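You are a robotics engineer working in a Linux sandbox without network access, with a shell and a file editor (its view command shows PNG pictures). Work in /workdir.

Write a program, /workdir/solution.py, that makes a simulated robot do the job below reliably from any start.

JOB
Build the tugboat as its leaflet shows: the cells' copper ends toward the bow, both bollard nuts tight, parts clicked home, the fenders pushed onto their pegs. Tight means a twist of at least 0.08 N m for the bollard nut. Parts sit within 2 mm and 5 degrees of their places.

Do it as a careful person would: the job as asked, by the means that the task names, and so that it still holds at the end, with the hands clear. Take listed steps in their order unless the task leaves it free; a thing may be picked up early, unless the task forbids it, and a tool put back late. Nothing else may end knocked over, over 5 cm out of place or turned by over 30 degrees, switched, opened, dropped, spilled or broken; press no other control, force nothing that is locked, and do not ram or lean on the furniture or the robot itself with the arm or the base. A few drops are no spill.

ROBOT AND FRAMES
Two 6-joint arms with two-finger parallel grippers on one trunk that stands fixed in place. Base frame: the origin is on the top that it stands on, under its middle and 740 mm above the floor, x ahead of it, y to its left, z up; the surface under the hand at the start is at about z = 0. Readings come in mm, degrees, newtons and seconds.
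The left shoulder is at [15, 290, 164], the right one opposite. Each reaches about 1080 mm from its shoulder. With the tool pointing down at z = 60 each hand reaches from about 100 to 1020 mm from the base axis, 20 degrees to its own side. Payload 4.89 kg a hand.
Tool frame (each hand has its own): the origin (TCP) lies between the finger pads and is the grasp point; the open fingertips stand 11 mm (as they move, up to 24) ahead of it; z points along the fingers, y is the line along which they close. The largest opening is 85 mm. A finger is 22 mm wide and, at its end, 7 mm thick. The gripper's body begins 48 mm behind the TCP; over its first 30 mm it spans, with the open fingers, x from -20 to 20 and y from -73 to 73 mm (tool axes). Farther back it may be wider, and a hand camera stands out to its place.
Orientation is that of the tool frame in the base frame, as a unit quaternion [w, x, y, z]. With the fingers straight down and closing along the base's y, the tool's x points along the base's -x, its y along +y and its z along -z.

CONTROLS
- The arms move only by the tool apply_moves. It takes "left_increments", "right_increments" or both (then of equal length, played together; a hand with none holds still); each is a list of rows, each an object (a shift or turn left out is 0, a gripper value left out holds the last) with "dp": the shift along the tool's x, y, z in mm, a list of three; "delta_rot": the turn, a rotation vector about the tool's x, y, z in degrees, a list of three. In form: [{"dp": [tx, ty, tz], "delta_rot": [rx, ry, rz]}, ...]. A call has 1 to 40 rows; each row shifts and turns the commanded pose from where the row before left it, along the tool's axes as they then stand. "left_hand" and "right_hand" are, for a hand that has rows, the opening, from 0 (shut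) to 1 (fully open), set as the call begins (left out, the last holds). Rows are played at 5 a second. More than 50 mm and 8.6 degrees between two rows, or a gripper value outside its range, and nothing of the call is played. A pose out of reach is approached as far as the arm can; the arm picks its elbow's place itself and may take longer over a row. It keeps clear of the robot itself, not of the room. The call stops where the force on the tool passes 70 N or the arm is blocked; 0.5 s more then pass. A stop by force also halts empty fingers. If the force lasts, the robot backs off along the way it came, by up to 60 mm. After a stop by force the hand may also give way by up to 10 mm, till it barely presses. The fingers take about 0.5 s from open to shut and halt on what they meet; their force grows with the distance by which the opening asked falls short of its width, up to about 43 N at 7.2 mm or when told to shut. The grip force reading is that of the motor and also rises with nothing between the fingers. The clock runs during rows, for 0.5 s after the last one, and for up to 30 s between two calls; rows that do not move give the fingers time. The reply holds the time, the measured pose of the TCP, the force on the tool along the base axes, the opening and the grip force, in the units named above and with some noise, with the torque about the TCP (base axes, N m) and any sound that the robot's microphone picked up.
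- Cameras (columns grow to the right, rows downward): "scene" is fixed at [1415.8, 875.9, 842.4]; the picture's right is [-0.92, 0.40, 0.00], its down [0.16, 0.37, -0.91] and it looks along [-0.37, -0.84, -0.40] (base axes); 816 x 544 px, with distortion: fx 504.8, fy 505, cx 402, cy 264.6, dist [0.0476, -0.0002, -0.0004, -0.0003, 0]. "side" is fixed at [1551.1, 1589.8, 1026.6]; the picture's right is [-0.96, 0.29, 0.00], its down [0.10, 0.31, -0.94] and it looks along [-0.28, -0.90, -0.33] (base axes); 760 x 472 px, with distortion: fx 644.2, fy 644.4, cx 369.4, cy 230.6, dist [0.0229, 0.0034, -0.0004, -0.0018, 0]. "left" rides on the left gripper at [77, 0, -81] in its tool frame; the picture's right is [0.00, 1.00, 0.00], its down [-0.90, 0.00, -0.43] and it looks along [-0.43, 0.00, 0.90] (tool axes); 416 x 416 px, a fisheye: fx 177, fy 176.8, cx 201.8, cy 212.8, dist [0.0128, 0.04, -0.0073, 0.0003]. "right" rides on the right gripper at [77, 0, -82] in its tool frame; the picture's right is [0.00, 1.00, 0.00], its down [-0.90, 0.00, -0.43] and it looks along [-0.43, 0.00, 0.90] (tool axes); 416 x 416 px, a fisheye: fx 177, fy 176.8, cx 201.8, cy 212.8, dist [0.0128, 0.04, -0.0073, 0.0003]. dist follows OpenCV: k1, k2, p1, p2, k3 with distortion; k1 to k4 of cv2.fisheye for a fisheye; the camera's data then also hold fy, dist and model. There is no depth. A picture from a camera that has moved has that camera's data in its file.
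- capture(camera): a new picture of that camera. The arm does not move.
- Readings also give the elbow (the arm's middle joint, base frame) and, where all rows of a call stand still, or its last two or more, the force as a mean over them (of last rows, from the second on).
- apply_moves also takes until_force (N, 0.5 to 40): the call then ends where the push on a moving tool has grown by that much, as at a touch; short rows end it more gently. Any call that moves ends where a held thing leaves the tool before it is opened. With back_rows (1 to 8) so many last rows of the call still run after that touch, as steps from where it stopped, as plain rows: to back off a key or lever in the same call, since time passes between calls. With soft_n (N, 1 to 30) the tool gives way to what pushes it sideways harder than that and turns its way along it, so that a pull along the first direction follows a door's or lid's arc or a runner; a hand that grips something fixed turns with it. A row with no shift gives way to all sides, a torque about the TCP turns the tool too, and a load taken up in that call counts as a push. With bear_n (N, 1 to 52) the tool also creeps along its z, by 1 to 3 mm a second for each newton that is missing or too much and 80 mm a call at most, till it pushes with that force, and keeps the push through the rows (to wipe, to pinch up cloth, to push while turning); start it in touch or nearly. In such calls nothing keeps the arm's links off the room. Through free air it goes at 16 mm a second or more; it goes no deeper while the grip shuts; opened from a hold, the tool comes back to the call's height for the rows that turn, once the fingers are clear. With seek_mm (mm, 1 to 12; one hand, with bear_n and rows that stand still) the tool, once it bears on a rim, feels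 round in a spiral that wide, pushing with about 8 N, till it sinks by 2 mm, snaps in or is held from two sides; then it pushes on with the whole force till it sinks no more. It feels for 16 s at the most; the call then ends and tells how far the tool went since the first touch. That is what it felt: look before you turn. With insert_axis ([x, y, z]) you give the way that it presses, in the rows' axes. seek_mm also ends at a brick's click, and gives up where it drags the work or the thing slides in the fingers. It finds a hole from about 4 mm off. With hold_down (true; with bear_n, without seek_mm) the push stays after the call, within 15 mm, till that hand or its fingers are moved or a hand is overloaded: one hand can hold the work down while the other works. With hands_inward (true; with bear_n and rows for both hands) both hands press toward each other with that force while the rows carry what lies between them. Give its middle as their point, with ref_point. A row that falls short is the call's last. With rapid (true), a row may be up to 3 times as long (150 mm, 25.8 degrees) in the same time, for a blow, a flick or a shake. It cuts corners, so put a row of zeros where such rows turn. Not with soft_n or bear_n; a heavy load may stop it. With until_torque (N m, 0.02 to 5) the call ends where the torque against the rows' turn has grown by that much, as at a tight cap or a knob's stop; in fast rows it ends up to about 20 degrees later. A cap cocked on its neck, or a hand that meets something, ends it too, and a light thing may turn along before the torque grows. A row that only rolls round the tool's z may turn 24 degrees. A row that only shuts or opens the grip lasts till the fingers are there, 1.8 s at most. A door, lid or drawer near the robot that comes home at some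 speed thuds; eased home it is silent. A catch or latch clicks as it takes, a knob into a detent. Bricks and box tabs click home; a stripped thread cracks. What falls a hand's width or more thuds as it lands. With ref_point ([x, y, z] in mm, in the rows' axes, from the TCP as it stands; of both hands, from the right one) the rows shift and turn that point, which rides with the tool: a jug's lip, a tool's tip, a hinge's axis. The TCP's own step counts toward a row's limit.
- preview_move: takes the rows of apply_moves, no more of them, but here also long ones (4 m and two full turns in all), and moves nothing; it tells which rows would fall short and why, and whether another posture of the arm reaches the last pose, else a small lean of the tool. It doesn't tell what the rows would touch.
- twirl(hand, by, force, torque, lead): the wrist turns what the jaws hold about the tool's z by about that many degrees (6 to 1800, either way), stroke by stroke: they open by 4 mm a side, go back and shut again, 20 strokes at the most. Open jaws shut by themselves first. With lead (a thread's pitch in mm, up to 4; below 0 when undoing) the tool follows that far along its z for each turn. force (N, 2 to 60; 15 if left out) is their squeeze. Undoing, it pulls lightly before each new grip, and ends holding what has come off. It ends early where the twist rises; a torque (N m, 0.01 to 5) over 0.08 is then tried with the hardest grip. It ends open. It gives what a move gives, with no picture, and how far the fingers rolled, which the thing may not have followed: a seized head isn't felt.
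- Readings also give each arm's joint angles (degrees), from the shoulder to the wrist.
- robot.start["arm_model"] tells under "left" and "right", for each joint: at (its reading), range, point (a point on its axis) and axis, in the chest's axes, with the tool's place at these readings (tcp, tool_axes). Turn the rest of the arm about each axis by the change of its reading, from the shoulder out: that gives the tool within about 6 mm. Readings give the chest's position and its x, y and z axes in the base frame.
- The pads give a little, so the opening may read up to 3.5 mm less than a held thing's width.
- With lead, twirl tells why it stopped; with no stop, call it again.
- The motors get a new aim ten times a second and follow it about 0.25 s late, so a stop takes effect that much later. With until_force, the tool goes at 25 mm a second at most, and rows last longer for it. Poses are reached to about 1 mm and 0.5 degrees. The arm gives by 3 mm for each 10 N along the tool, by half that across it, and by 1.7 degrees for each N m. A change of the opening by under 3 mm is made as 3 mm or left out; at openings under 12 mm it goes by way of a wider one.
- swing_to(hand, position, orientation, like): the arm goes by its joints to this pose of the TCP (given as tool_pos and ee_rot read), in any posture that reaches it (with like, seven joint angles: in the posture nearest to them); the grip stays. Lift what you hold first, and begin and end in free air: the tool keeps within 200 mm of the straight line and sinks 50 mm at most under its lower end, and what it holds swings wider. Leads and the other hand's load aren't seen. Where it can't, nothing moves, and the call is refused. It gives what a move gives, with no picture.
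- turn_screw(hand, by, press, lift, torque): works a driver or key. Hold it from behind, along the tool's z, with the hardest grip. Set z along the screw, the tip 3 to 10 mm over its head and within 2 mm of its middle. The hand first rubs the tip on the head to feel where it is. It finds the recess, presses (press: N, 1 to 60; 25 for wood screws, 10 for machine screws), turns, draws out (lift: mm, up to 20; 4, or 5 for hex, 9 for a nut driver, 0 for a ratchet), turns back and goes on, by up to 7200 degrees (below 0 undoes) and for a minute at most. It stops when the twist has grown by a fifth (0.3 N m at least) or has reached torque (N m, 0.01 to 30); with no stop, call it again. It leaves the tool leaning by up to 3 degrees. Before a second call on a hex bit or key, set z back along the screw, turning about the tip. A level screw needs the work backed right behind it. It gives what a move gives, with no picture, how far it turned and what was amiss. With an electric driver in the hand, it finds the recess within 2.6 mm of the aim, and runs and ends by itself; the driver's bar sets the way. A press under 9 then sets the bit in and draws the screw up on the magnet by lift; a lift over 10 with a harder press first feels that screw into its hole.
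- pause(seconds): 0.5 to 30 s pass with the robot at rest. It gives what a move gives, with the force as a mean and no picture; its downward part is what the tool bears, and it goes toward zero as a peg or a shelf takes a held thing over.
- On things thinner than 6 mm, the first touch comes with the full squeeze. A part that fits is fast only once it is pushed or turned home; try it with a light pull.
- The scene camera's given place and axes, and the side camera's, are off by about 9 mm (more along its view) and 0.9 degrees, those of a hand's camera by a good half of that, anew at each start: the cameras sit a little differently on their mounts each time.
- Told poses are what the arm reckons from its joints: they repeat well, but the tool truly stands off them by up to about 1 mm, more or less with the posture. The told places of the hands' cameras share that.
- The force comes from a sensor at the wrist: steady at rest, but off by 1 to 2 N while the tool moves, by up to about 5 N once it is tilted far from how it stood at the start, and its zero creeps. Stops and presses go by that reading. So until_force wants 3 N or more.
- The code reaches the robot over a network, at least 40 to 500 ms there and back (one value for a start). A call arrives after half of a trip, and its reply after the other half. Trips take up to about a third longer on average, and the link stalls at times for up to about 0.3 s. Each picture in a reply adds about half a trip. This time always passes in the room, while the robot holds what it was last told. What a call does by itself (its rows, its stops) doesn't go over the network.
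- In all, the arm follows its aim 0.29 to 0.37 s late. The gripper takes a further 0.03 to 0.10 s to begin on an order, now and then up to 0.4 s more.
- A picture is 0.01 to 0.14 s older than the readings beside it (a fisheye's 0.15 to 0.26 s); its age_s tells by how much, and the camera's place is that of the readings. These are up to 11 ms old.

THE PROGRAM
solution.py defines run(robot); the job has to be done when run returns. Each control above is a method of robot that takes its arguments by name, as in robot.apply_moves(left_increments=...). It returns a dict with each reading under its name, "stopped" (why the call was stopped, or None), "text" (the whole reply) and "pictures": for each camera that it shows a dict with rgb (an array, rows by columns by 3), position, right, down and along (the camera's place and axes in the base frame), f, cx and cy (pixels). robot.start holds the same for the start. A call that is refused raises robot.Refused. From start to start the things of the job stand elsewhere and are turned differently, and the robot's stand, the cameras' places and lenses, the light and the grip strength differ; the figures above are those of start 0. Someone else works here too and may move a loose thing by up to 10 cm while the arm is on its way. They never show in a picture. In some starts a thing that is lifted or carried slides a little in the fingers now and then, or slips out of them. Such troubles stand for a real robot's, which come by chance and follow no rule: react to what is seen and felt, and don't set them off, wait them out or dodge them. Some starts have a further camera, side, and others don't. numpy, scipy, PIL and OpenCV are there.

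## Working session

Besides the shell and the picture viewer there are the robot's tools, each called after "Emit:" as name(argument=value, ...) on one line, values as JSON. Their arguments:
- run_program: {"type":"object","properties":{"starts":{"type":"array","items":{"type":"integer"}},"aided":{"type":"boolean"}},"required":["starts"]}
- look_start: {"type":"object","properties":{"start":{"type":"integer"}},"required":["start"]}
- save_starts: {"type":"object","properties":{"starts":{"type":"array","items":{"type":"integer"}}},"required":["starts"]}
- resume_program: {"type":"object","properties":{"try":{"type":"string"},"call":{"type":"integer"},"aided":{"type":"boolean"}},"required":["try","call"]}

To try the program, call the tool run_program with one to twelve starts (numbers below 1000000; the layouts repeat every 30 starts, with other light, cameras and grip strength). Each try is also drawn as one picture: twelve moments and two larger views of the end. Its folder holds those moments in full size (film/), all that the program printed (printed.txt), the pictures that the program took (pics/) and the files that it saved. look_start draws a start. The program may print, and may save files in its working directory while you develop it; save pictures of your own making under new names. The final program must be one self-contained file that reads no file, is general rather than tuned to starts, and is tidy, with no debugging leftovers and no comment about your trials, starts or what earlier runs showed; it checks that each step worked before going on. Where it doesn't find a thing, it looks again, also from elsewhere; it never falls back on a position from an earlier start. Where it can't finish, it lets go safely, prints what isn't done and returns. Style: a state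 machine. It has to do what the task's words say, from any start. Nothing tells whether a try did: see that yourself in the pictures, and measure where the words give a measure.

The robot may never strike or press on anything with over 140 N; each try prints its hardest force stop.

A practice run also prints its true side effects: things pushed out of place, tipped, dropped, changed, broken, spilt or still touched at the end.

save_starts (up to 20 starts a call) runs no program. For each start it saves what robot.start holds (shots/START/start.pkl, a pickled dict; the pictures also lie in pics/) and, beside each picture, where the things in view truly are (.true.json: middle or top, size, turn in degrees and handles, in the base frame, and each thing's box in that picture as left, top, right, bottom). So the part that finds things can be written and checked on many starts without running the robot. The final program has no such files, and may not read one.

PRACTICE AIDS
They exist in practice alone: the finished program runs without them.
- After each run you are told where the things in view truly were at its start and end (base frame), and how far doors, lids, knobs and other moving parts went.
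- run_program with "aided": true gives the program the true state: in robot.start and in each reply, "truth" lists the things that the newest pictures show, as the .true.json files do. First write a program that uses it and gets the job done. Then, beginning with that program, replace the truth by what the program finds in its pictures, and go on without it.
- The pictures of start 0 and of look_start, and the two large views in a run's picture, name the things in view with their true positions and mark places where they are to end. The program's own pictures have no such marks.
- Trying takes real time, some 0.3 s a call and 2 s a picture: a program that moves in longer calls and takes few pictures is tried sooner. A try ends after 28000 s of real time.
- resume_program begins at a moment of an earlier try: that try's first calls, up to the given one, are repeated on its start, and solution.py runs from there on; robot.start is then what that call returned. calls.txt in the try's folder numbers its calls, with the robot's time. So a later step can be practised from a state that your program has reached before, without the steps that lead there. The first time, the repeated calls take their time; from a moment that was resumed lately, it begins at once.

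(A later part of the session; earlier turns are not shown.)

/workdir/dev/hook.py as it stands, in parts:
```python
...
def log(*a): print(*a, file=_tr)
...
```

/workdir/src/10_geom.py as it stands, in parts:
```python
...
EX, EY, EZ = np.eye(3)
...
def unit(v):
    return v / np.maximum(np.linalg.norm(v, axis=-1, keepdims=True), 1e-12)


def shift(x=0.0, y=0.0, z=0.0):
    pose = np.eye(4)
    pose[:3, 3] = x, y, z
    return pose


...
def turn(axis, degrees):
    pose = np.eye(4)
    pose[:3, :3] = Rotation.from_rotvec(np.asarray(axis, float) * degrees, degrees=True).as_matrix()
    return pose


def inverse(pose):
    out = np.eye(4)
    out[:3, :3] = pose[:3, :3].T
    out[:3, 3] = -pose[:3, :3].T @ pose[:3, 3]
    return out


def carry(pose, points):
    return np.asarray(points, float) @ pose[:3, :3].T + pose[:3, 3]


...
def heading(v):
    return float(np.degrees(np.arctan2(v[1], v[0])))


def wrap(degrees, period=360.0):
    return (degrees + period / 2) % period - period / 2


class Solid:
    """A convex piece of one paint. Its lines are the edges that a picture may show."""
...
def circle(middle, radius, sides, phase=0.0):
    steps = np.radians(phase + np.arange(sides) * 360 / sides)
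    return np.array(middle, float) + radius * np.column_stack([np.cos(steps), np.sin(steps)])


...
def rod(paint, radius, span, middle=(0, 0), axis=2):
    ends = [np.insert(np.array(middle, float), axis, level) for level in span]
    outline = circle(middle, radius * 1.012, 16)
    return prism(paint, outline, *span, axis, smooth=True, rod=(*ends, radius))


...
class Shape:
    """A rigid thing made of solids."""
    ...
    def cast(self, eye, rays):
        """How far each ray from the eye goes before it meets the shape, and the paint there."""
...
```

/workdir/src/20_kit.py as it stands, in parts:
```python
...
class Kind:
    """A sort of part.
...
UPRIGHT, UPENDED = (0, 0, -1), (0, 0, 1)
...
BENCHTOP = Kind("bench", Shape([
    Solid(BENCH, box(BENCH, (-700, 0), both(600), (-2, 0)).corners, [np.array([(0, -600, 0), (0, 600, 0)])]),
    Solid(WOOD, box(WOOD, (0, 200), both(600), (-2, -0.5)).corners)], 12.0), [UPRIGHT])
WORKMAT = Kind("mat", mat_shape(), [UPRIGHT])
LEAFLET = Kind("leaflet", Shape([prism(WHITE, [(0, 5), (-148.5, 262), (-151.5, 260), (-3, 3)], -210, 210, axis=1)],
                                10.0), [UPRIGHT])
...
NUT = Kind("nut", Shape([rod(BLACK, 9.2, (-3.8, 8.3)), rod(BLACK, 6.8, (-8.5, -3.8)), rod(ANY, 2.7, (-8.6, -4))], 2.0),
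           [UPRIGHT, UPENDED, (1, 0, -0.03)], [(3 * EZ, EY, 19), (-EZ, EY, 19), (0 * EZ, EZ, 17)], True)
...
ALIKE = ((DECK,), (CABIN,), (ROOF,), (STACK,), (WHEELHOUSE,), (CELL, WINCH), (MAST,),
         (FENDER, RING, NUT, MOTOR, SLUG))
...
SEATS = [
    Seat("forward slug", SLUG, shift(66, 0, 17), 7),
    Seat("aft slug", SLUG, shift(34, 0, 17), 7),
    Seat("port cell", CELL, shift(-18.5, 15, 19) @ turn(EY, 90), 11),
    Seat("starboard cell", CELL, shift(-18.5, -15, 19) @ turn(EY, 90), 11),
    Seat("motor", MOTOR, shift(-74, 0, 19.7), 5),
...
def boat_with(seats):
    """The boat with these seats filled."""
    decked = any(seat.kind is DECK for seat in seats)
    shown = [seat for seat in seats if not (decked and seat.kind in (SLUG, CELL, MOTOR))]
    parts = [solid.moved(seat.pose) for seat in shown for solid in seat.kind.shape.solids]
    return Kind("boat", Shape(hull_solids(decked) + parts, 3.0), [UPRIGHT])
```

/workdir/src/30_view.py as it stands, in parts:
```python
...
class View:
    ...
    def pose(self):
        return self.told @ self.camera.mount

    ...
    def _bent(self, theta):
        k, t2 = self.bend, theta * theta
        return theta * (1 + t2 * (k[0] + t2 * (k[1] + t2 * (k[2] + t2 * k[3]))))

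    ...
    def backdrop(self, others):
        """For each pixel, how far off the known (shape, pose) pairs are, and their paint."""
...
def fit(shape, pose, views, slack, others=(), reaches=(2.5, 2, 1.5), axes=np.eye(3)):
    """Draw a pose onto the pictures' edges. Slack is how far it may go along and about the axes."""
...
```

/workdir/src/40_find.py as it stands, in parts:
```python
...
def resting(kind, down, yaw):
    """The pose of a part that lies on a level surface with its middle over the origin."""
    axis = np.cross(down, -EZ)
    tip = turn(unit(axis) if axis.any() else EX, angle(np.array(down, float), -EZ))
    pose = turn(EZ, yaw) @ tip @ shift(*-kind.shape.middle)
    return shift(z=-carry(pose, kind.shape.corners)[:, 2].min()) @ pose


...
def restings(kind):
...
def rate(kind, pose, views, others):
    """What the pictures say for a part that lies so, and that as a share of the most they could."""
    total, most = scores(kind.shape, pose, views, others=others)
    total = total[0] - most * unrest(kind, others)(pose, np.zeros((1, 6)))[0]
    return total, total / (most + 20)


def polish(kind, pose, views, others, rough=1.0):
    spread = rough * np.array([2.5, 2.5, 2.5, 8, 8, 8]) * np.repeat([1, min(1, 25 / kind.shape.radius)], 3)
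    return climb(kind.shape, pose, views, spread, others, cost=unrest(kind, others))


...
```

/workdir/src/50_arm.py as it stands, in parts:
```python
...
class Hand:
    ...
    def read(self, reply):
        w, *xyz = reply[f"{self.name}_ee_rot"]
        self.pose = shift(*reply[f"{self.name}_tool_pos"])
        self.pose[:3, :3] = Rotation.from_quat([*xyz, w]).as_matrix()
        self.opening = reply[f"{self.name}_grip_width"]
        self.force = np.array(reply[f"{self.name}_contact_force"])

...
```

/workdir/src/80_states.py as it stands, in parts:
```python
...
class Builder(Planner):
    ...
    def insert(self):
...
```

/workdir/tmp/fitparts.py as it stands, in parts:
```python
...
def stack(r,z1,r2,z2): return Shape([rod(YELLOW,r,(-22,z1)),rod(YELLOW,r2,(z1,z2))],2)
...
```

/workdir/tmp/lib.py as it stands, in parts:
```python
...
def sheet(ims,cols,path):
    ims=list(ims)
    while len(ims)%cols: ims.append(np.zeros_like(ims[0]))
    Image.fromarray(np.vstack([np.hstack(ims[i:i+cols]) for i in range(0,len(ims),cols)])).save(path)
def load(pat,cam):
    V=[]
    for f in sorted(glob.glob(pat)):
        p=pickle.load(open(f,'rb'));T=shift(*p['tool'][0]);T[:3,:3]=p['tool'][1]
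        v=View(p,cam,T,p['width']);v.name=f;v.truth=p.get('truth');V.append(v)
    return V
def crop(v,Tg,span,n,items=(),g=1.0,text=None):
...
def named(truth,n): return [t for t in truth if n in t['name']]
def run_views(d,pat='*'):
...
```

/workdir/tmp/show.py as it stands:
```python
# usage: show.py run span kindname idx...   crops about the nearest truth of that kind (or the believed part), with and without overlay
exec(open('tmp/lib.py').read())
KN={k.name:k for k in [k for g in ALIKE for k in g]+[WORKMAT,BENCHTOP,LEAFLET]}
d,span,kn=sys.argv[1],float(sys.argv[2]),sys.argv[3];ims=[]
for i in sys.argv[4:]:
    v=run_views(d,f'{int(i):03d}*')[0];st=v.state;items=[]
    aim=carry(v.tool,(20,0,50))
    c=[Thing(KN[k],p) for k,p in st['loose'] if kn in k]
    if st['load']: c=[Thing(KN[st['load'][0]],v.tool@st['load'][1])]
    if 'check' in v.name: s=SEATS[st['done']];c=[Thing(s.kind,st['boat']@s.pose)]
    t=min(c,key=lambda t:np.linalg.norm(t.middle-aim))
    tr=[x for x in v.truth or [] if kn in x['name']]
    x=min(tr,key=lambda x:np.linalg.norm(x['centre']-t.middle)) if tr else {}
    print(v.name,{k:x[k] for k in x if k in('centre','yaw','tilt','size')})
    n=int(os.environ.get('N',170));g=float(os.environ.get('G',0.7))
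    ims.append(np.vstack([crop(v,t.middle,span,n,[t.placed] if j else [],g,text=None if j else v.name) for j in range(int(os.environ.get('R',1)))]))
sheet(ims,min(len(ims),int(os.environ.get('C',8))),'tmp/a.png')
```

```bash
cd /workdir && for s in 5 6; do echo "#### $s"; awk '/== 5 /{f=1} f' runs/012_start$s/trace.txt | cut -c1-190 | head -60; done
```

```text
#### 5
== 5 deck call 322 t562
  examine>pick v90 cpu1 deck [610.8 -11.5  25.4] up [0.0, 0.01, 1.0] dtrue [-0.8  1.5  0.6] tilt 0
    feel6 r at [611.1 -12.2  45.2] F[ 0.  -0.6  0.5] w60.0  
  pick>route v93 cpu1 r tilt 1 yaw 90 load [-0.7  0.  20.2] ry [  -0. -180.   -0.]
  align>insert v94 cpu1 r tilt 0 yaw 89 load [-0.7 -0.  20.2] slip 0.02/0.94 [0.5 0.  0. ] [0. 0. 0.] boat [461.8  -8.4] 89.5 dtrue [-1.5 -0.3 -0.3]
    feel4.0 r err [-0.   0.1 -0.2] F[ 0.1 -0.5  0.8] w48.0 row 6 (right hand): TOUCH 
    bear30 r err [ 0.4 -0.3 -1.2] F[-4.8 -3.9 30.1] w48.0  
  insert>check v96 cpu0 
  check TROUBLE Trouble('the boat is not where it was') t610 v96
  recover>check v98 cpu0 
  check>press v98 cpu1 off [-0.1 -0.5 -1.2] ang 0.5 share 1.01 true [ 2.  -0.3 -0.4]
    feel4.0 r at [461.8  -9.9  88.7] F[-0.9  0.1  1.7] w0.0 row 7 (right hand): TOUCH 
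    bear48.0 r at [462.3  -9.7  88.4] F[-10.5  -4.   48.4] w0.0  
  press>check v100 cpu0 
  check TROUBLE Trouble('the boat is not where it was') t637 v100
  recover>check v102 cpu0 
  check>tick_off v102 cpu1 off [-0.3 -0.4 -0.6] ang 0.8 share 1.00 true [ 2.   0.2 -0.4]
== 6 bow nut call 373 t647
  examine>pick v104 cpu1 nut [665.4 237.4  17.5] up [-0.0, -0.0, -1.0] dtrue [0.6 0.6 0.5] tilt 0
    feel6 l at [664.7 223.6  35. ] F[-0.8  1.2  3.5] w31.6  
  pick>route v107 cpu12 l tilt 52 yaw -94 load [-5.2  0.  22.2] ry [  0. -53.   0.]
    feel3.5 l at [559.8 111.4  36.8] F[-1.4 -1.  -0.4] w18.8  
  lay_down>examine v108 cpu0 
  examine>pick v108 cpu1 nut [550.7  94.4  18.4] up [-1.0, -0.0, 0.03] dtrue [ 0.3  1.6 -0.4] tilt 84
    feel6 l at [556.5 105.9  38.8] F[-1.  -0.7 -0.9] w31.2  
  pick>route v111 cpu1 l tilt 35 yaw -116 load [ 1.   0.  23.6] ry [161.   0.  80.]
    feel3.5 l at [560.2  79.   34.1] F[-1.6  0.9  3.5] w18.8  
  lay_down>examine v112 cpu0 
  examine>pick v112 cpu1 nut [549.4  96.3  17.5] up [-0.0, -0.0, -1.0] dtrue [0.6 0.7 0.5] tilt 0
  pick>examine v115 cpu1 
  examine>pick v116 cpu1 nut [549.5  96.3  17.5] up [-0.0, -0.0, -1.0] dtrue [0.5 0.7 0.5] tilt 0
    feel6 l at [561.5  87.6  34.4] F[-2.2  0.6  3. ] w30.8  
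  pick>route v119 cpu0 l tilt 52 yaw -38 load [-4.3  0.  21.8] ry [  0. -52.   0.]
    feel3.5 l at [559.2  81.1  36.4] F[-1.2  0.6  3.1] w18.8  
  lay_down>examine v120 cpu0 
  examine>pick v120 cpu2 nut [560.3  81.1  17.4] up [-0.0, 0.0, -1.0] dtrue [0.7 0.9 0.6] tilt 180
  pick>examine v123 cpu1 
  examine>pick v124 cpu2 nut [560.1  81.1  17.4] up [-0.0, -0.0, -1.0] dtrue [0.9 0.9 0.6] tilt 180
    feel6 l at [574.7  81.6  33.9] F[-3.  -0.4  1.7] w31.6  
  pick>route v127 cpu1 l tilt 52 yaw -1 load [-4.9  0.  22.3] ry [  0. -52.   0.]
    feel3.5 l at [559.7 110.6  36.9] F[-1.6 -1.  -0.3] w18.8  
  lay_down>examine v128 cpu0 
  examine>pick v128 cpu2 nut [547.9  95.3  18.4] up [-1.0, -0.0, 0.03] dtrue [ 1.1  2.7 -0.4] tilt 84
  pick>examine v131 cpu1 
  examine>pick v132 cpu2 nut [547.8  97.9  17.5] up [0.0, -0.0, -1.0] dtrue [1.2 0.1 0.5] tilt 84
    feel6 l at [538.9 109.5  34.1] F[ 0.6 -0.1 -0.8] w30.8  
  pick>route v135 cpu1 l tilt 53 yaw 127 load [-4.4  0.  21.6] ry [  0. -53.   0.]
    feel3.5 l at [559.5  81.6  39.4] F[-1.   0.8  3.4] w17.2 row 6 (left hand): TOUCH 
  lay_down>examine v136 cpu0 
  examine>pick v136 cpu2 nut [549.2  93.5  18.4] up [-1.0, 0.0, 0.03] dtrue [ 1.8  1.5 -0.4] tilt 84
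    feel6 l at [559.2  99.1  37.7] F[-1.5 -1.4  0.5] w30.8  
  pick>route v139 cpu0 l tilt 36 yaw -149 load [ 1.2  0.  23.5] ry [162.   0.  79.]
    feel3.5 l at [560.6  79.3  34.2] F[-1.6  0.8  3.6] w18.0  
  lay_down>examine v140 cpu0 
  examine>pick v140 cpu2 nut [551.3  94.2  17.4] up [-0.0, -0.0, -1.0] dtrue [0.7 0.8 0.6] tilt 180
  pick>examine v143 cpu1 
  examine>pick v144 cpu2 nut [551.5  94.   17.4] up [-0.0, 0.0, -1.0] dtrue [0.5 1.  0.6] tilt 180
    feel6 l at [556.6  80.9  33.8] F[-1.2  0.9  3.3] w31.2  
  pick>route v147 cpu1 l tilt 53 yaw -70 load [-5.1  0.  22. ] ry [  0. -53.   0.]
    feel3.5 l at [559.8 111.2  36.8] F[-1.1 -0.7 -0.4] w17.6  
#### 6
== 5 deck call 394 t736
  examine>pick v107 cpu1 deck [ 610.6 -110.5   25.7] up [-0.0, -0.0, 1.0] dtrue [-0.6  0.5  0.3] tilt 0
    feel6 r at [ 610.  -111.2   45. ] F[ 0.3 -0.1  0.1] w60.5  
  pick>route v110 cpu1 r tilt 0 yaw -90 load [ 0.6  0.  19.5] ry [180.   0.  -0.]
  align>insert v111 cpu1 r tilt 0 yaw -92 load [ 0.6  0.  19.5] slip 0.02/0.80 [-0.4  0.   0.2] [0.  0.1 0. ] boat [ 464.9 -107.3] 88.0 dtrue [ 0.5  0.4 -0.1]
    feel4.0 r err [-0.1 -0.4 14.3] F[ 0.   0.3 -1.1] w48.0 row 4 (right hand): TOUCH 
    bear30 r err [-0.2 -0.3 -0.9] F[-6.5 -2.4 28.4] w48.0  
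  insert>check v113 cpu0 
  check>press v113 cpu1 off [-0.2 -0.5 -1.1] ang 0.5 share 0.91 true [ 0.8 -1.  -0.2]
    feel4.0 r at [ 465.1 -108.8   88.9] F[0.7 0.2 1. ] w0.0 row 7 (right hand): TOUCH 
    bear48.0 r at [ 465.8 -108.6   88.5] F[-10.9  -4.8  48. ] w0.0  
  press>check v115 cpu0 
  check TROUBLE Trouble('the boat is not where it was') t814 v115
  recover>check v117 cpu0 
  check>tick_off v117 cpu1 off [-0.4  0.2 -0.9] ang 0.2 share 0.92 true [ 0.4 -0.2 -0.2]
== 6 bow nut call 444 t825
  examine>pick v119 cpu1 nut [575.7 201.7  19.4] up [0.07, 0.1, -0.99] dtrue [-0.7  0.3 -1.4] tilt 0
    feel6 l at [584.6 190.4  36. ] F[-3.1  3.  -0.1] w31.4  
  pick>route v122 cpu13 l tilt 53 yaw -52 load [-4.7  0.  21.6] ry [  0. -60.   0.]
    feel3.5 l at [571.1  85.4  37.1] F[1.  0.3 1.1] w18.9  
  lay_down>examine v123 cpu0 
  examine>pick v123 cpu1 nut [589.5  86.6  17.4] up [-0.0, -0.0, -1.0] dtrue [-1.5  0.4  0.6] tilt 84
    feel6 l at [575.4  81.4  34. ] F[0.9 1.  1.7] w30.7  
  pick>route v126 cpu1 l tilt 53 yaw -160 load [-5.   0.  21.6] ry [  0. -53.   0.]
    feel3.5 l at [562.8  79.8  35.7] F[ 0.9 -0.1  1.2] w19.8  
  lay_down>examine v127 cpu0 
  examine>pick v127 cpu2 nut [581.2  81.3  17.5] up [-0.0, 0.0, -1.0] dtrue [-1.2  0.7  0.5] tilt 0
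    feel6 l at [593.3  89.2  34.5] F[-3.3 -1.7 -0.6] w31.7  
  pick>route v130 cpu0 l tilt 53 yaw -144 load [ 4.8  0.  22.2] ry [ 0. 53.  0.]
    feel3.5 l at [574.7  85.3  36.3] F[0.9 0.  1.3] w18.9  
  lay_down>examine v131 cpu0 
  examine>pick v131 cpu1 nut [593.7  90.9  17.4] up [-0.0, -0.0, -1.0] dtrue [-1.7  1.1  0.6] tilt 84
    feel6 l at [607.9  89.2  34.2] F[-4.2  0.5 -1. ] w31.4  
  pick>route v134 cpu0 l tilt 52 yaw -9 load [-4.7  0.  22. ] ry [  0. -52.   0.]
    feel3.5 l at [593.2  85.4  37. ] F[1.2 0.3 1.2] w17.9  
  lay_down>examine v135 cpu0 
  examine>pick v135 cpu1 nut [609.7  84.4  17.4] up [0.0, -0.0, -1.0] dtrue [-0.7  0.6  0.6] tilt 180
    feel6 l at [603.7  71.6  34.7] F[-0.3  2.6  1.2] w30.7  
  pick>route v138 cpu1 l tilt 52 yaw 67 load [ 5.1  0.  21.9] ry [ 0. 53.  0.]
    feel3.5 l at [586.4  73.6  36.2] F[0.9 0.  1.6] w18.9  
  lay_down>examine v139 cpu0 
  examine>pick v139 cpu1 nut [602.6  77.1  18.4] up [-1.0, -0.0, 0.03] dtrue [ 0.4  0.9 -0.4] tilt 84
    feel6 l at [620.1  77.   35.6] F[-4.3  0.4 -1. ] w30.7  
  pick>route v142 cpu0 l tilt 51 yaw -1 load [-2.3  0.  24. ] ry [170.   0. -58.]
    feel3.5 l at [594.   79.1  36.7] F[0.8 0.8 3.3] w18.9  
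  lay_down>examine v143 cpu0 
  examine>pick v143 cpu1 nut [612.2  78.2  17.5] up [-0.0, -0.0, -1.0] dtrue [-1.2  0.8  0.5] tilt 0
    feel6 l at [623.9  85.9  34.6] F[-3.6 -1.3 -1.2] w31.4  
  pick>route v146 cpu0 l tilt 52 yaw -148 load [ 5.   0.  21.6] ry [ 79.   0. 162.]
    feel3.5 l at [593.1  85.1  35.7] F[ 1.3 -0.3  1.5] w18.2  
  lay_down>examine v147 cpu0 
  examine>pick v147 cpu1 nut [612.8  82.3  17.4] up [-0.0, -0.0, -1.0] dtrue [-0.8  0.7  0.6] tilt 84
    feel6 l at [607.1  94.9  35.2] F[-0.9 -2.4  0.8] w31.4  
  pick>route v150 cpu0 l tilt 52 yaw 113 load [-5.1  0.  22.3] ry [  0. -52.   0.]
    feel3.5 l at [586.6  85.3  38.1] F[ 1.2 -0.2  2.1] w17.3 row 6 (left hand): TOUCH 
  lay_down>examine v151 cpu0 
  examine>pick v151 cpu1 nut [605.1  83.   18.4] up [-1.0, -0.0, 0.03] dtrue [-1.1  1.  -0.4] tilt 84
    feel6 l at [606.3 100.4  35.3] F[-2.  -2.4  0.4] w31.7  
  pick>route v154 cpu0 l tilt 51 yaw 86 load [-2.9  0.  23.7] ry [170.   0. -58.]
    feel3.5 l at [587.3  85.7  37. ] F[0.9 0.  1.7] w18.9  
```

```bash
cd /workdir && export OMP_NUM_THREADS=1 OPENBLAS_NUM_THREADS=1 && N=190 C=6 G=0.55 python tmp/show.py 012_start5 40 nut 104 105 106 108 109 110 112 113 114 120 121 122 128 129 130 132 133 134 | cut -c1-130
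```

```text
v104_l_examine {'centre': [666.0, 238.0, 18.0], 'size': [19.0, 19.0, 17.0], 'yaw': 24.0, 'tilt': 0}
v105_l_examine {'centre': [666.0, 238.0, 18.0], 'size': [19.0, 19.0, 17.0], 'yaw': 24.0, 'tilt': 0}
v106_l_examine {'centre': [666.0, 238.0, 18.0], 'size': [19.0, 19.0, 17.0], 'yaw': 24.0, 'tilt': 0}
v108_l_examine {'centre': [551.0, 96.0, 18.0], 'size': [19.0, 19.0, 17.0], 'yaw': -26.0, 'tilt': 84}
v109_l_examine {'centre': [551.0, 96.0, 18.0], 'size': [19.0, 19.0, 17.0], 'yaw': -26.0, 'tilt': 84}
v110_l_examine {'centre': [551.0, 96.0, 18.0], 'size': [19.0, 19.0, 17.0], 'yaw': -26.0, 'tilt': 84}
v112_l_examine {'centre': [550.0, 97.0, 18.0], 'size': [19.0, 19.0, 17.0], 'yaw': 52.0, 'tilt': 0}
v113_l_examine {'centre': [550.0, 97.0, 18.0], 'size': [19.0, 19.0, 17.0], 'yaw': 52.0, 'tilt': 0}
v114_l_examine {'centre': [550.0, 97.0, 18.0], 'size': [19.0, 19.0, 17.0], 'yaw': 52.0, 'tilt': 0}
v120_l_examine {'centre': [561.0, 82.0, 18.0], 'size': [19.0, 19.0, 17.0], 'yaw': -140.0, 'tilt': 180}
v121_l_examine {'centre': [561.0, 82.0, 18.0], 'size': [19.0, 19.0, 17.0], 'yaw': -140.0, 'tilt': 180}
v122_l_examine {'centre': [561.0, 82.0, 18.0], 'size': [19.0, 19.0, 17.0], 'yaw': -140.0, 'tilt': 180}
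v128_l_examine {'centre': [549.0, 98.0, 18.0], 'size': [19.0, 19.0, 17.0], 'yaw': 162.0, 'tilt': 84}
v129_l_examine {'centre': [549.0, 98.0, 18.0], 'size': [19.0, 19.0, 17.0], 'yaw': 162.0, 'tilt': 84}
v130_l_examine {'centre': [549.0, 98.0, 18.0], 'size': [19.0, 19.0, 17.0], 'yaw': 162.0, 'tilt': 84}
v132_l_examine {'centre': [549.0, 98.0, 18.0], 'size': [19.0, 19.0, 17.0], 'yaw': 162.0, 'tilt': 84}
v133_l_examine {'centre': [549.0, 98.0, 18.0], 'size': [19.0, 19.0, 17.0], 'yaw': 162.0, 'tilt': 84}
v134_l_examine {'centre': [549.0, 98.0, 18.0], 'size': [19.0, 19.0, 17.0], 'yaw': 162.0, 'tilt': 84}
```

View /workdir/tmp/a.png

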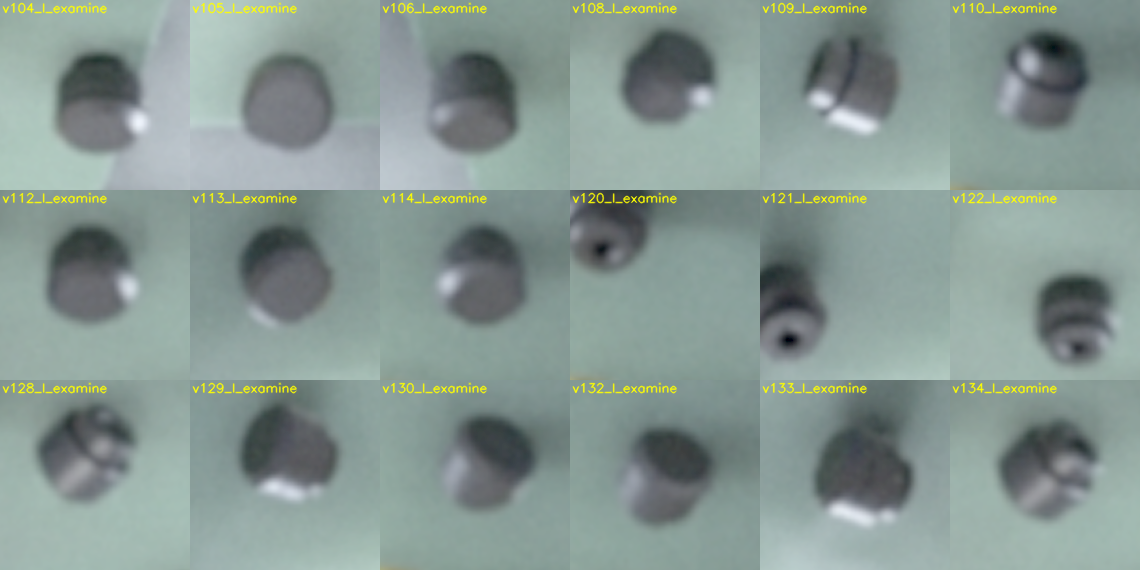

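```bash
cd /workdir && export OMP_NUM_THREADS=1 OPENBLAS_NUM_THREADS=1 && ls runs | tr '\n' ' '; echo; awk '/== 6 /{f=1} f' runs/012_start13/trace.txt | cut -c1-170 | head -48; grep -c . runs/012_start13/trace.txt
```

```text
003_start0 004_start13 005_start1 005_start15 005_start17 005_start6 005_start7 005_start9 006_start18 006_start5 007_start13 008_start0 008_start15 009_start105 009_start15 009_start45 009_start75 010_start1 010_start11 010_start15 010_start27 010_start6 011_start0 011_start13 011_start5 012_start0 012_start13 012_start5 012_start6 
== 6 bow nut call 436 t870
  examine>pick v120 cpu2 nut [437.8 308.8  17.9] up [0.04, 0.01, -1.0] dtrue [0.2 0.2 0.1] tilt 0
    feel6 l at [439.5 325.1  33.5] F[ 0.2 -0.2 -0.2] w31.6  
  pick>route v123 cpu4 l tilt 37 yaw -102 load [-3.2  0.  22.2] ry [ 58.   0. 170.]
    feel3.5 l at [632.4 144.3  33.9] F[ 1.  -1.7  0.2] w18.8  
  lay_down>examine v124 cpu0 
  examine>pick v124 cpu2 nut [614.7 145.7  18.4] up [-1.0, -0.0, 0.03] dtrue [ 0.3  0.3 -0.4] tilt 84
    feel6 l at [631.7 146.1  35. ] F[ 0.8 -1.9  0.2] w30.8  
  pick>route v127 cpu0 l tilt 51 yaw 1 load [-2.5  0.  23.3] ry [  -0. -143.   -0.]
    feel3.5 l at [623.8 157.7  36.5] F[ 0.7 -1.3  0. ] w18.8  
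  lay_down>examine v128 cpu0 
  examine>pick v128 cpu2 nut [615.6 142.7  17.5] up [-0.0, 0.0, -1.0] dtrue [-0.6  0.3  0.5] tilt 0
    feel6 l at [629.7 138.8  33.7] F[ 0.2 -2.1  0.7] w31.2  
  pick>route v131 cpu1 l tilt 52 yaw -19 load [-4.2  0.  22.1] ry [  80.   -0. -161.]
    feel3.5 l at [598.7 138.3  36.6] F[-1.9  0.5  0.1] w18.4  
  lay_down>examine v132 cpu0 
  examine>pick v132 cpu1 nut [617.4 139.5  17.4] up [-0.0, 0.0, -1.0] dtrue [-0.4  0.5  0.6] tilt 84
    feel6 l at [626.  151.   34.3] F[ 1.7 -1.5  0.1] w31.6  
  pick TROUBLE Trouble('the fingers did not close well on the nut') t1018 v135
  recover>choose v136 cpu0 
== 6 bow nut call 511 t1019
  examine>pick v136 cpu1 nut [593.5 300.9  16.3] up [0.03, -0.01, 1.0] dtrue [0.5 0.1 1.7] tilt 0
    feel6 l at [592.8 301.4  37.4] F[-1.2 -0.7  0.3] w30.8  
  pick>route v139 cpu1 l tilt 2 yaw -12 load [-0.1  0.  20.4] ry [  -0. -180.   -0.]
  align>insert v140 cpu0 l tilt 0 yaw -92 load [-0.1  0.  20.4] slip 0.17/0.47 [-0.3  0.  -1. ] [ 0.  -4.1 -0. ] boat [464.9  -7.9] 90.0 dtrue [ 0.2 -0.2 -2. ]
    feel4.0 l err [-0.1 -0.2  5.4] F[-1.1 -0.4 -0.3] w18.8 row 5 (left hand): TOUCH 
    bear5 l err [ 0.2 -0.3  2.4] F[-2.1  0.2  5.4] w18.8  
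  insert>start_nut v142 cpu0 
    twirl l err [ 0.4 -0.5  2. ] F[-0.7 -0.6  0.4] w28.8  {'fingers rolled': 450.0, 'strokes': 4}
  start_nut>tighten v142 cpu0 
    feel4.0 r at [465.2 -80.9  82.7] F[ 0.  -0.1  2.1] w0.0 row 4 (right hand): TOUCH 
    bear10 r at [465.2 -80.8  82.5] F[-3.  -0.9 11.2] w0.0  
    twirl l err [-0.4  0.3 -0.6] F[-1.  -0.3  0.3] w28.8  {'fingers rolled': 1070.0, 'strokes': 7}
    twirl l err [ 0.4  0.4 -1.3] F[-1.4 -0.7 -0.1] w28.4 the twist at the wrist rose to the torque asked for {'fingers rolled': 769.0, 'strokes': 7}
  tighten>check v142 cpu0 
  check>tick_off v142 cpu0 off [-0.1  0.5 -2.8] ang 0.7 share 0.50 true [ 0.1  0.3 -1.7]
== 7 stern nut call 555 t1267
  examine>pick v144 cpu1 nut [618.3 138.9  17.5] up [0.0, -0.0, -1.0] dtrue [-0.3  0.1  0.5] tilt 84
    feel6 l at [632.4 136.7  34.5] F[ 0.5 -2.2  0.3] w31.2  
  pick>route v147 cpu0 l tilt 53 yaw -6 load [-4.7  0.  22. ] ry [  0. -53.   0.]
    feel3.5 l at [598.1 138.1  36.8] F[-2.1  0.   0. ] w18.0  
  lay_down>examine v148 cpu0 
  examine>pick v148 cpu1 nut [614.4 138.1  17.5] up [-0.0, -0.0, -1.0] dtrue [0.6 0.9 0.5] tilt 180
    feel6 l at [626.8 144.4  35.3] F[ 1.4 -1.8  0.5] w30.8  
  pick>route v151 cpu0 l tilt 53 yaw -154 load [ 4.5  0.  21.7] ry [ 0. 53.  0.]
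    feel3.5 l at [598.9 144.3  36.1] F[-2.4  0.4 -0.1] w18.8  
  lay_down>examine v152 cpu0 
  examine>pick v152 cpu1 nut [615.8 146.7  18.4] up [-1.0, -0.0, 0.03] dtrue [ 0.2  0.3 -0.4] tilt 90
215
```

```bash
cd /workdir && export OMP_NUM_THREADS=1 OPENBLAS_NUM_THREADS=1 && cat > tmp/nuts.py <<'E'
exec(open('tmp/lib.py').read())
KN={k.name:k for k in [k for g in ALIKE for k in g]+[WORKMAT,BENCHTOP,LEAFLET]}
# collect labelled examine groups of nuts
def groups(d):
    V=[v for v in run_views(d,'*examine') if v.state['done'] in (6,7) and v.truth]
    out=[];g=[]
    for v in V:
        i=int(v.name[1:4])
        if g and (i!=int(g[-1].name[1:4])+1 or len(g)==3): out.append(g);g=[]
        g.append(v)
    out.append(g);res=[]
    for g in out:
        if len(g)<2: continue
        tr=named(g[0].truth,'nut')
        if not tr: continue
        aim=carry(g[0].tool,(5,0,40));t=min(tr,key=lambda t:np.linalg.norm(t['centre']-aim))
        if np.linalg.norm(t['centre']-aim)>60: continue
        st=g[0].state
        oth=[(boat_with(SEATS[:st['done']]).shape,st['boat'])]+[(KN[k].shape,x) for k,x in st['fix'].items()]+[(KN[k].shape,x) for k,x in st['loose'] if np.linalg.norm(x[:3,3]-t['centre'])>35 or k!='nut']
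        res.append((d,g,t,oth))
    return res
if __name__=='__main__':
    G=sum((groups(d) for d in ('011_start5','011_start13','012_start5','012_start6','012_start13')),[])
    for d,g,t,o in G: print(d,g[0].name,len(g),t['centre'],t['yaw'],t['tilt'])
    ims=[crop(v,t['centre'],32,140,g=0.55,text=f"{d[9:]} {v.name[1:4]} {t['tilt']}") for d,g,t,o in G if d in('012_start6','012_start13') for v in g][:72]
    sheet(ims,9,'tmp/a.png')
E
python tmp/nuts.py | awk '{print $1,$2,$NF}' | tr '\n' ';'
```

```text
011_start5 v090_l_examine 0;011_start5 v094_l_examine 90;011_start5 v098_l_examine 90;011_start5 v102_l_examine 0;011_start5 v106_l_examine 0;011_start5 v110_l_examine 90;011_start13 v102_l_examine 0;011_start13 v106_l_examine 84;011_start13 v110_l_examine 84;011_start13 v114_l_examine 0;011_start13 v118_l_examine 90;011_start13 v122_l_examine 84;012_start5 v104_l_examine 0;012_start5 v108_l_examine 84;012_start5 v112_l_examine 0;012_start5 v116_l_examine 0;012_start5 v120_l_examine 180;012_start5 v124_l_examine 180;012_start5 v128_l_examine 84;012_start5 v132_l_examine 84;012_start5 v136_l_examine 84;012_start5 v140_l_examine 180;012_start5 v144_l_examine 180;012_start5 v148_l_examine 90;012_start5 v152_l_examine 180;012_start5 v156_l_examine 84;012_start5 v160_l_examine 180;012_start5 v164_l_examine 84;012_start5 v168_l_examine 180;012_start6 v119_l_examine 0;012_start6 v123_l_examine 84;012_start6 v127_l_examine 0;012_start6 v131_l_examine 84;012_start6 v135_l_examine 180;012_start6 v139_l_examine 84;012_start6 v143_l_examine 0;012_start6 v147_l_examine 84;012_start6 v151_l_examine 84;012_start6 v155_l_examine 0;012_start6 v159_l_examine 84;012_start6 v163_l_examine 84;012_start6 v167_l_examine 0;012_start13 v120_l_examine 0;012_start13 v124_l_examine 84;012_start13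 v128_l_examine 0;012_start13 v132_l_examine 84;012_start13 v136_l_examine 0;012_start13 v144_l_examine 84;012_start13 v148_l_examine 180;012_start13 v152_l_examine 90;012_start13 v156_l_examine 0;012_start13 v160_l_examine 180;012_start13 v164_l_examine 84;012_start13 v168_l_examine 0;012_start13 v172_l_examine 90;012_start13 v176_l_examine 180;012_start13 v180_l_examine 90;012_start13 v184_l_examine 0;012_start13 v188_l_examine 84;012_start13 v192_l_examine 180;
```

View /workdir/tmp/a.png

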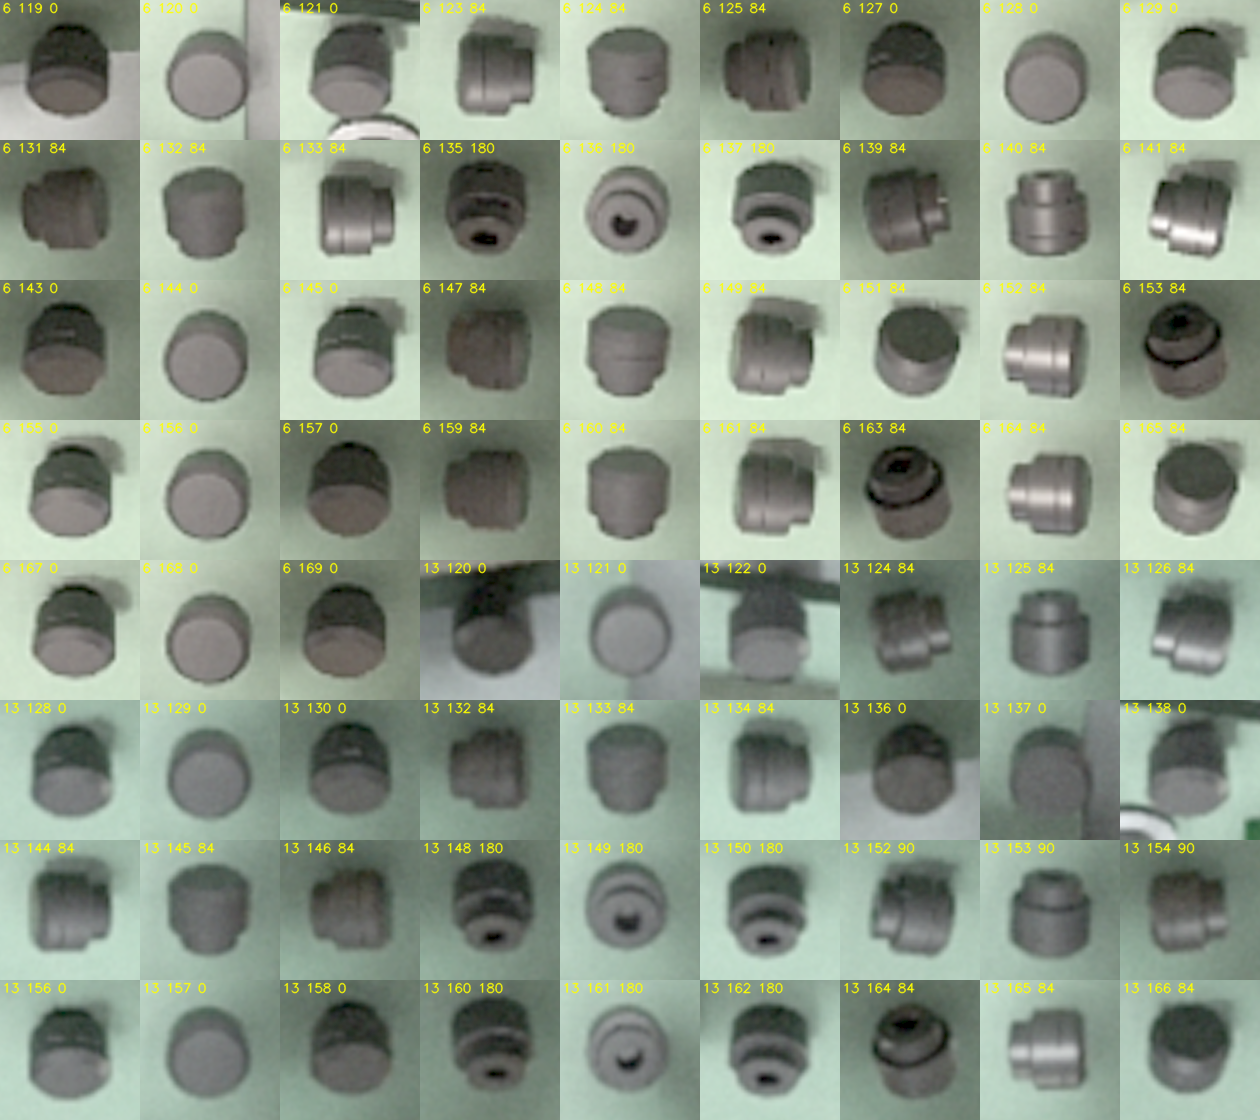

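```bash
cd /workdir && export OMP_NUM_THREADS=1 OPENBLAS_NUM_THREADS=1 && cat > tmp/nut2.py <<'E'
__name__='x';exec(open('tmp/nuts.py').read())
G=sum((groups(d) for d in ('012_start5','012_start6','012_start13')),[])
def tp(t):
    if t['tilt']<20: P=turn(EZ,0)
    elif t['tilt']>160: P=turn(EX,180)
    else: return None
    return shift(*t['centre'])@P
# geometry from the sharp groups
def nut(R,Rt,c,L,rn):
    rings=[np.insert(circle((0,0),r*1.012,16),2,z,axis=1) for r,z in ((R,8.5-c),(Rt,8.5))]
    cap=Solid(BLACK,np.vstack(rings),[np.vstack([rings[1],rings[1][:1]])])
    return Shape([cap,rod(BLACK,R,(8.5-L,8.5-c)),rod(BLACK,rn,(-8.5,8.5-L)),rod(ANY,2.7,(-8.6,-4))],2.0)
sh=nut(9.3,8.2,1.5,12.3,6.8)
ims=[]
for d,g,t,o in G:
    if d!='012_start6' or int(g[0].name[1:4]) not in (123,127,135,139,151): continue
    K=Kind('n',sh,NUT.downs,round=True)
    if tp(t) is not None: P=tp(t)
    else:
        c=[polish(K,shift(*t['centre'][:2],9)@resting(K,(1,0,-0.1),y),g,o) for y in range(0,360,45)]
        P=max(c,key=lambda p:rate(K,p,g,o)[0])
    P=fit(sh,polish(K,P,g,o,0.5),g,(1,1,1,3,3,3),o)
    print(g[0].name,t['tilt'],t['yaw'],P[:3,3]-t['centre'],P[:3,2])
    ims+=[crop(v,P[:3,3],28,250,[(sh,P)],g=0.55) for v in g]
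sheet(ims,5,'tmp/a.png')
E
python tmp/nut2.py
```

```text
v123_l_examine 84 88.0 [ 0.63  0.38 -0.95] [ 0.05 -1.    0.03]
v127_l_examine 0 -114.0 [ 1.16 -0.68 -0.62] [ 0.01 -0.01  1.  ]
v135_l_examine 180 -68.0 [ 0.72 -0.51 -0.64] [-0.01 -0.01 -1.  ]
v139_l_examine 84 94.0 [-0.08 -0.89  0.26] [ 1.   -0.01  0.06]
v151_l_examine 84 -168.0 [ 1.14 -0.99 -0.04] [0.05 1.   0.05]
```

View /workdir/tmp/a.png

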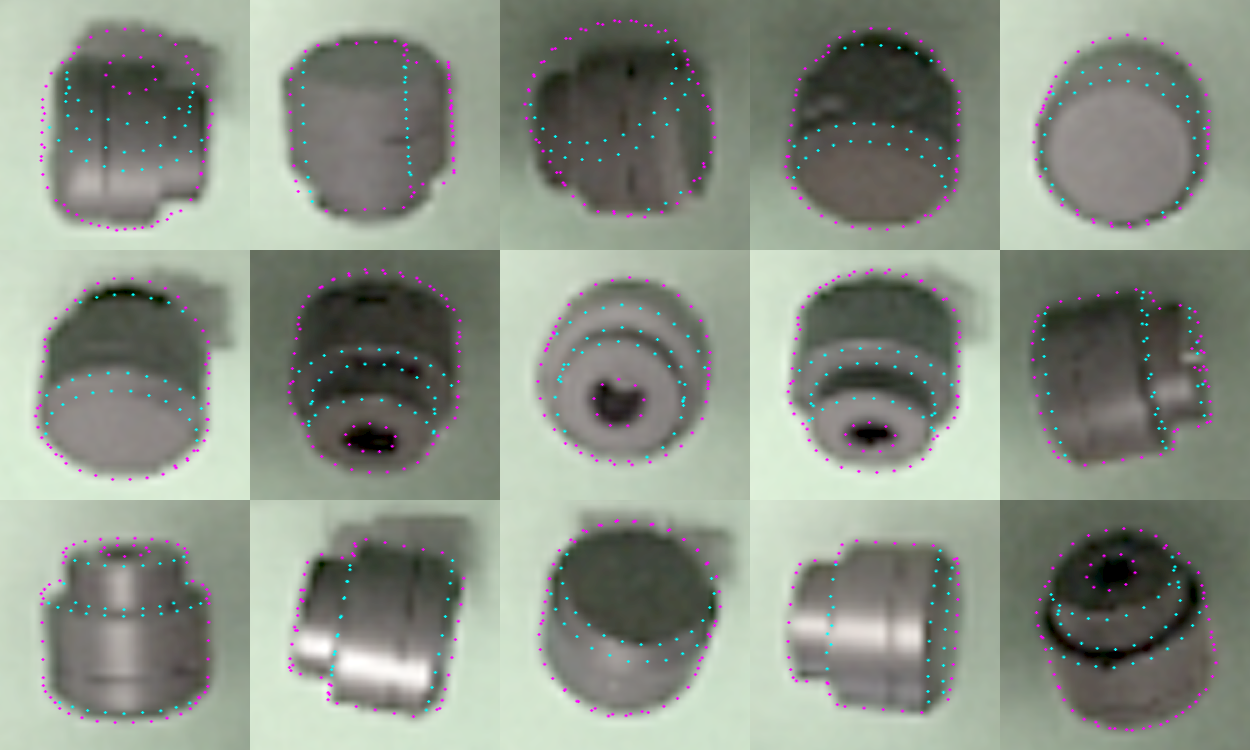

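```bash
cd /workdir && export OMP_NUM_THREADS=1 OPENBLAS_NUM_THREADS=1 && cat > tmp/nut3.py <<'E'
__name__='x';exec(open('tmp/nuts.py').read())
G=sum((groups(d) for d in ('011_start5','011_start13','012_start5','012_start6','012_start13')),[])
def nut(R,Rt,c,L,rn):
    rings=[np.insert(circle((0,0),r*1.012,16),2,z,axis=1) for r,z in ((R,8.3-c),(Rt,8.3))]
    cap=Solid(BLACK,np.vstack(rings),[np.vstack([rings[1],rings[1][:1]])])
    return Shape([cap,rod(BLACK,R,(8.3-L,8.3-c)),rod(BLACK,rn,(-8.4,8.3-L)),rod(ANY,2.5,(-8.5,-4))],2.0)
sh=nut(9.05,8.0,1.3,12.1,6.6)
K=Kind('n',sh,[UPRIGHT,UPENDED,(1,0,-0.05)],round=True)
out=[]
t0=time.time()
for d,g,t,o in G:
    c=[shift(*t['centre'][:2],t['centre'][2]-8.7)@r for r in restings(K)]
    c=[polish(K,p,g,o,0.5) for p in c]
    out.append([(p,rate(K,p,g,o)[0]) for p in c])
pickle.dump(out,open('tmp/nutc.pkl','wb'));print(time.time()-t0)
E
python tmp/nut3.py
cat > tmp/nut4.py <<'E'
src=open('tmp/nut3.py').read().split('out=[]')[0];exec(src)
C=pickle.load(open('tmp/nutc.pkl','rb'))
def allrays(v):
    if not hasattr(v,'_r'):
        vv,u=np.mgrid[:416,:416];flat=(np.column_stack([u.ravel(),vv.ravel()])-v.centre)/v.focal
        th=np.linspace(0,1.5,100);theta=np.interp(np.linalg.norm(flat,axis=1),v._bent(th),th)[:,None]
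        v._r=np.hstack([unit(flat)*np.sin(theta),np.cos(theta)])@v.pose[:3,:3].T
    return v._r
def facets(shape,pose,v,cells,others):
    rays=allrays(v)[cells]@pose[:3,:3];eye=carry(inverse(pose),v.eye)
    depth,paint=shape.cast(eye,rays);bd,bp=(a[cells] for a in v.backdrop(others))
    hit=depth<bd+4;lab=bp.astype(int)
    h=(eye+rays[hit]*depth[hit,None])@shape.planes[:,:3].T+shape.planes[:,3]
    top=np.maximum.reduceat(h,shape.starts,axis=1);own=np.repeat(np.arange(len(shape.starts)),np.diff(np.r_[shape.starts,len(shape.planes)]))
    lab[hit]=20+np.where(own==top.argmin(1)[:,None],h,-9e9).argmax(1)
    return lab
def uneven(shape,pose,views,spot,others,mode):
    tot=0
    for v in views:
        to=spot-v.eye;cells=np.flatnonzero(allrays(v)@unit(to)>np.cos(1.3*shape.radius/np.linalg.norm(to)))
        lab=facets(shape,pose,v,cells,others);y=np.log(v.smooth.reshape(-1,3)[cells]+15)
        if mode[1]: y=y+mode[1]*(y-y.mean(1,keepdims=True))
        n=np.bincount(lab)+1e-9;m=np.stack([np.bincount(lab,y[:,k])/n for k in range(3)],1)
        r=np.linalg.norm(y-m[lab],axis=1)
        tot+=len(r)*np.log((r**mode[0]).mean())/mode[0]
    return tot/100
def good(p,t):
    z=p[:3,2]
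    if t['tilt']<20: return z[2]>0.9
    if t['tilt']>160: return z[2]<-0.9
    return abs(z[2])<0.4 and abs(wrap(heading(z)-t['yaw']-90,180))<30
modes=[(1,0),(2,0),(1,4),(2,4)];res={m:[] for m in modes+['old']};pick=[]
for (d,g,t,o),c in zip(G,C):
    ok=np.array([good(p,t) for p,_ in c]);s=np.array([x for _,x in c]);res['old'].append(s[ok].max(initial=-99)-s[~ok].max())
    for m in modes:
        s=-np.array([uneven(sh,p,g,np.array(t['centre']),o,m) for p,_ in c]);res[m].append(s[ok].max(initial=-999)-s[~ok].max())
    for v in g: del v._r
for m,r in res.items(): r=np.array(r);print(m,(r<0).sum(),len(r),np.sort(r)[:14].round(1),np.median(r).round(1),np.flatnonzero(r<0))
E
python tmp/nut4.py
```

```text
53.37237071990967
(1, 0) 3 60 [-0.4 -0.4 -0.1  0.1  0.2  0.2  0.3  0.5  0.6  0.7  0.8  0.8  0.9  0.9] 1.9 [0 3 4]
(2, 0) 9 60 [-0.9 -0.8 -0.6 -0.6 -0.5 -0.4 -0.3 -0.2 -0.1  0.1  0.1  0.4  0.7  0.8] 1.9 [ 0  3 36 45 47 49 54 56 58]
(1, 4) 1 60 [-0.   0.4  0.4  0.6  0.6  0.7  0.9  0.9  0.9  0.9  1.1  1.1  1.2  1.2] 1.9 [3]
(2, 4) 2 60 [-0.2 -0.   0.   0.1  0.2  0.3  0.3  0.4  0.5  0.6  0.7  0.8  0.8  1. ] 1.9 [ 3 49]
old 18 60 [-67.5 -65.9 -57.7 -54.9 -53.4 -43.9 -43.7 -36.3 -26.7 -26.5 -19.5 -12.9 -12.3 -10.3] 19.5 [ 1  2  5 10 11 21 26 30 32 34 36 39 45 47 49 54 56 58]
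```

```bash
cd /workdir && export OMP_NUM_THREADS=1 OPENBLAS_NUM_THREADS=1 && cat > tmp/nut5.py <<'E'
src=open('tmp/nut4.py').read().split('modes=[')[0];exec(src)
def prep(shape,pose,views,spot,others,wide):
    out=[]
    for v in views:
        to=spot-v.eye;cells=np.flatnonzero(allrays(v)@unit(to)>np.cos(wide*shape.radius/np.linalg.norm(to)))
        out.append((facets(shape,pose,v,cells,others),np.log(v.smooth.reshape(-1,3)[cells]+15),cells))
    return out
def un(P,ch,kind,dof):
    tot=0
    for lab,y,cells in P:
        y=y+ch*(y-y.mean(1,keepdims=True))
        n=np.bincount(lab)+1e-9;m=np.stack([np.bincount(lab,y[:,k])/n for k in range(3)],1)
        r=np.linalg.norm(y-m[lab],axis=1)
        e=np.log(r.mean()) if kind==1 else np.log(r+kind).mean()
        tot+=len(r)*e+dof*(n>0.5).sum()
    return tot/100
res={}
for (d,g,t,o),c in zip(G,C):
    for f in (0,1):
        ps=[fit(sh,p,g,(1,1,1,3,3,3),o) if f else p for p,_ in c];ok=np.array([good(p,t) for p in ps])
        for wide in (1.1,1.4):
            P=[prep(sh,p,g,np.array(t['centre']),o,wide) for p in ps]
            for m in itertools.product((3,6),(1,0.1,0.3),(0,3)):
                s=-np.array([un(p,*m) for p in P]);res.setdefault((f,wide)+m,[]).append((s[ok].max(initial=-999)-s[~ok].max()))
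    for v in g: del v._r
for m,r in sorted(res.items(),key=lambda x:-np.sort(x[1])[:6].mean()/np.median(x[1]))[:14]: r=np.array(r);print(m,(r<0).sum(),(np.sort(r)[:8]/np.median(r)).round(2),np.median(r).round(1),np.argsort(r)[:5])
E
python tmp/nut5.py
```

```text
(0, 1.4, 6, 1, 0) 0 [0.01 0.27 0.35 0.38 0.4  0.4  0.4  0.46] 2.0 [ 3 42 21  4  0]
(1, 1.4, 6, 1, 0) 0 [0.04 0.1  0.21 0.36 0.39 0.44 0.46 0.46] 1.3 [ 3 35 21 16 36]
(0, 1.4, 6, 1, 3) 0 [0.02 0.03 0.16 0.33 0.41 0.43 0.46 0.49] 2.0 [ 3 42  6 35 57]
(0, 1.4, 3, 1, 0) 1 [-0.09  0.17  0.19  0.21  0.32  0.37  0.42  0.43] 1.8 [ 3  0 42  4 21]
(0, 1.1, 6, 1, 0) 1 [-0.09  0.16  0.2   0.26  0.3   0.33  0.35  0.37] 2.1 [ 3 42  0  4 21]
(1, 1.1, 6, 1, 0) 0 [0.05 0.08 0.16 0.24 0.28 0.31 0.32 0.33] 1.7 [ 3 35 21 22  0]
(0, 1.4, 3, 1, 3) 2 [-0.07 -0.07  0.21  0.27  0.27  0.41  0.41  0.42] 1.9 [ 3 42  6  4  0]
(1, 1.1, 3, 1, 0) 1 [-0.04  0.01  0.19  0.23  0.25  0.33  0.41  0.43] 1.4 [ 3  0 21  4 45]
(0, 1.1, 3, 1, 0) 2 [-0.09 -0.07  0.07  0.24  0.28  0.37  0.37  0.38] 2.0 [ 3  0 42  4 21]
(0, 1.1, 6, 1, 3) 2 [-0.07 -0.03  0.04  0.24  0.3   0.3   0.43  0.45] 2.1 [42  3  6  4 35]
(0, 1.1, 3, 1, 3) 2 [-0.17 -0.    0.04  0.08  0.21  0.41  0.47  0.48] 2.1 [42  3  0  6  4]
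(1, 1.1, 3, 1, 3) 1 [-0.01  0.03  0.07  0.09  0.15  0.19  0.2   0.23] 1.5 [ 3  6 35  0 57]
(1, 1.4, 6, 1, 3) 1 [-0.15  0.06  0.1   0.11  0.14  0.14  0.15  0.21] 1.4 [35  3 57 44  6]
(0, 1.1, 6, 0.3, 0) 2 [-0.17 -0.03  0.13  0.14  0.15  0.15  0.19  0.19] 1.1 [ 3  0  4 26 42]
```

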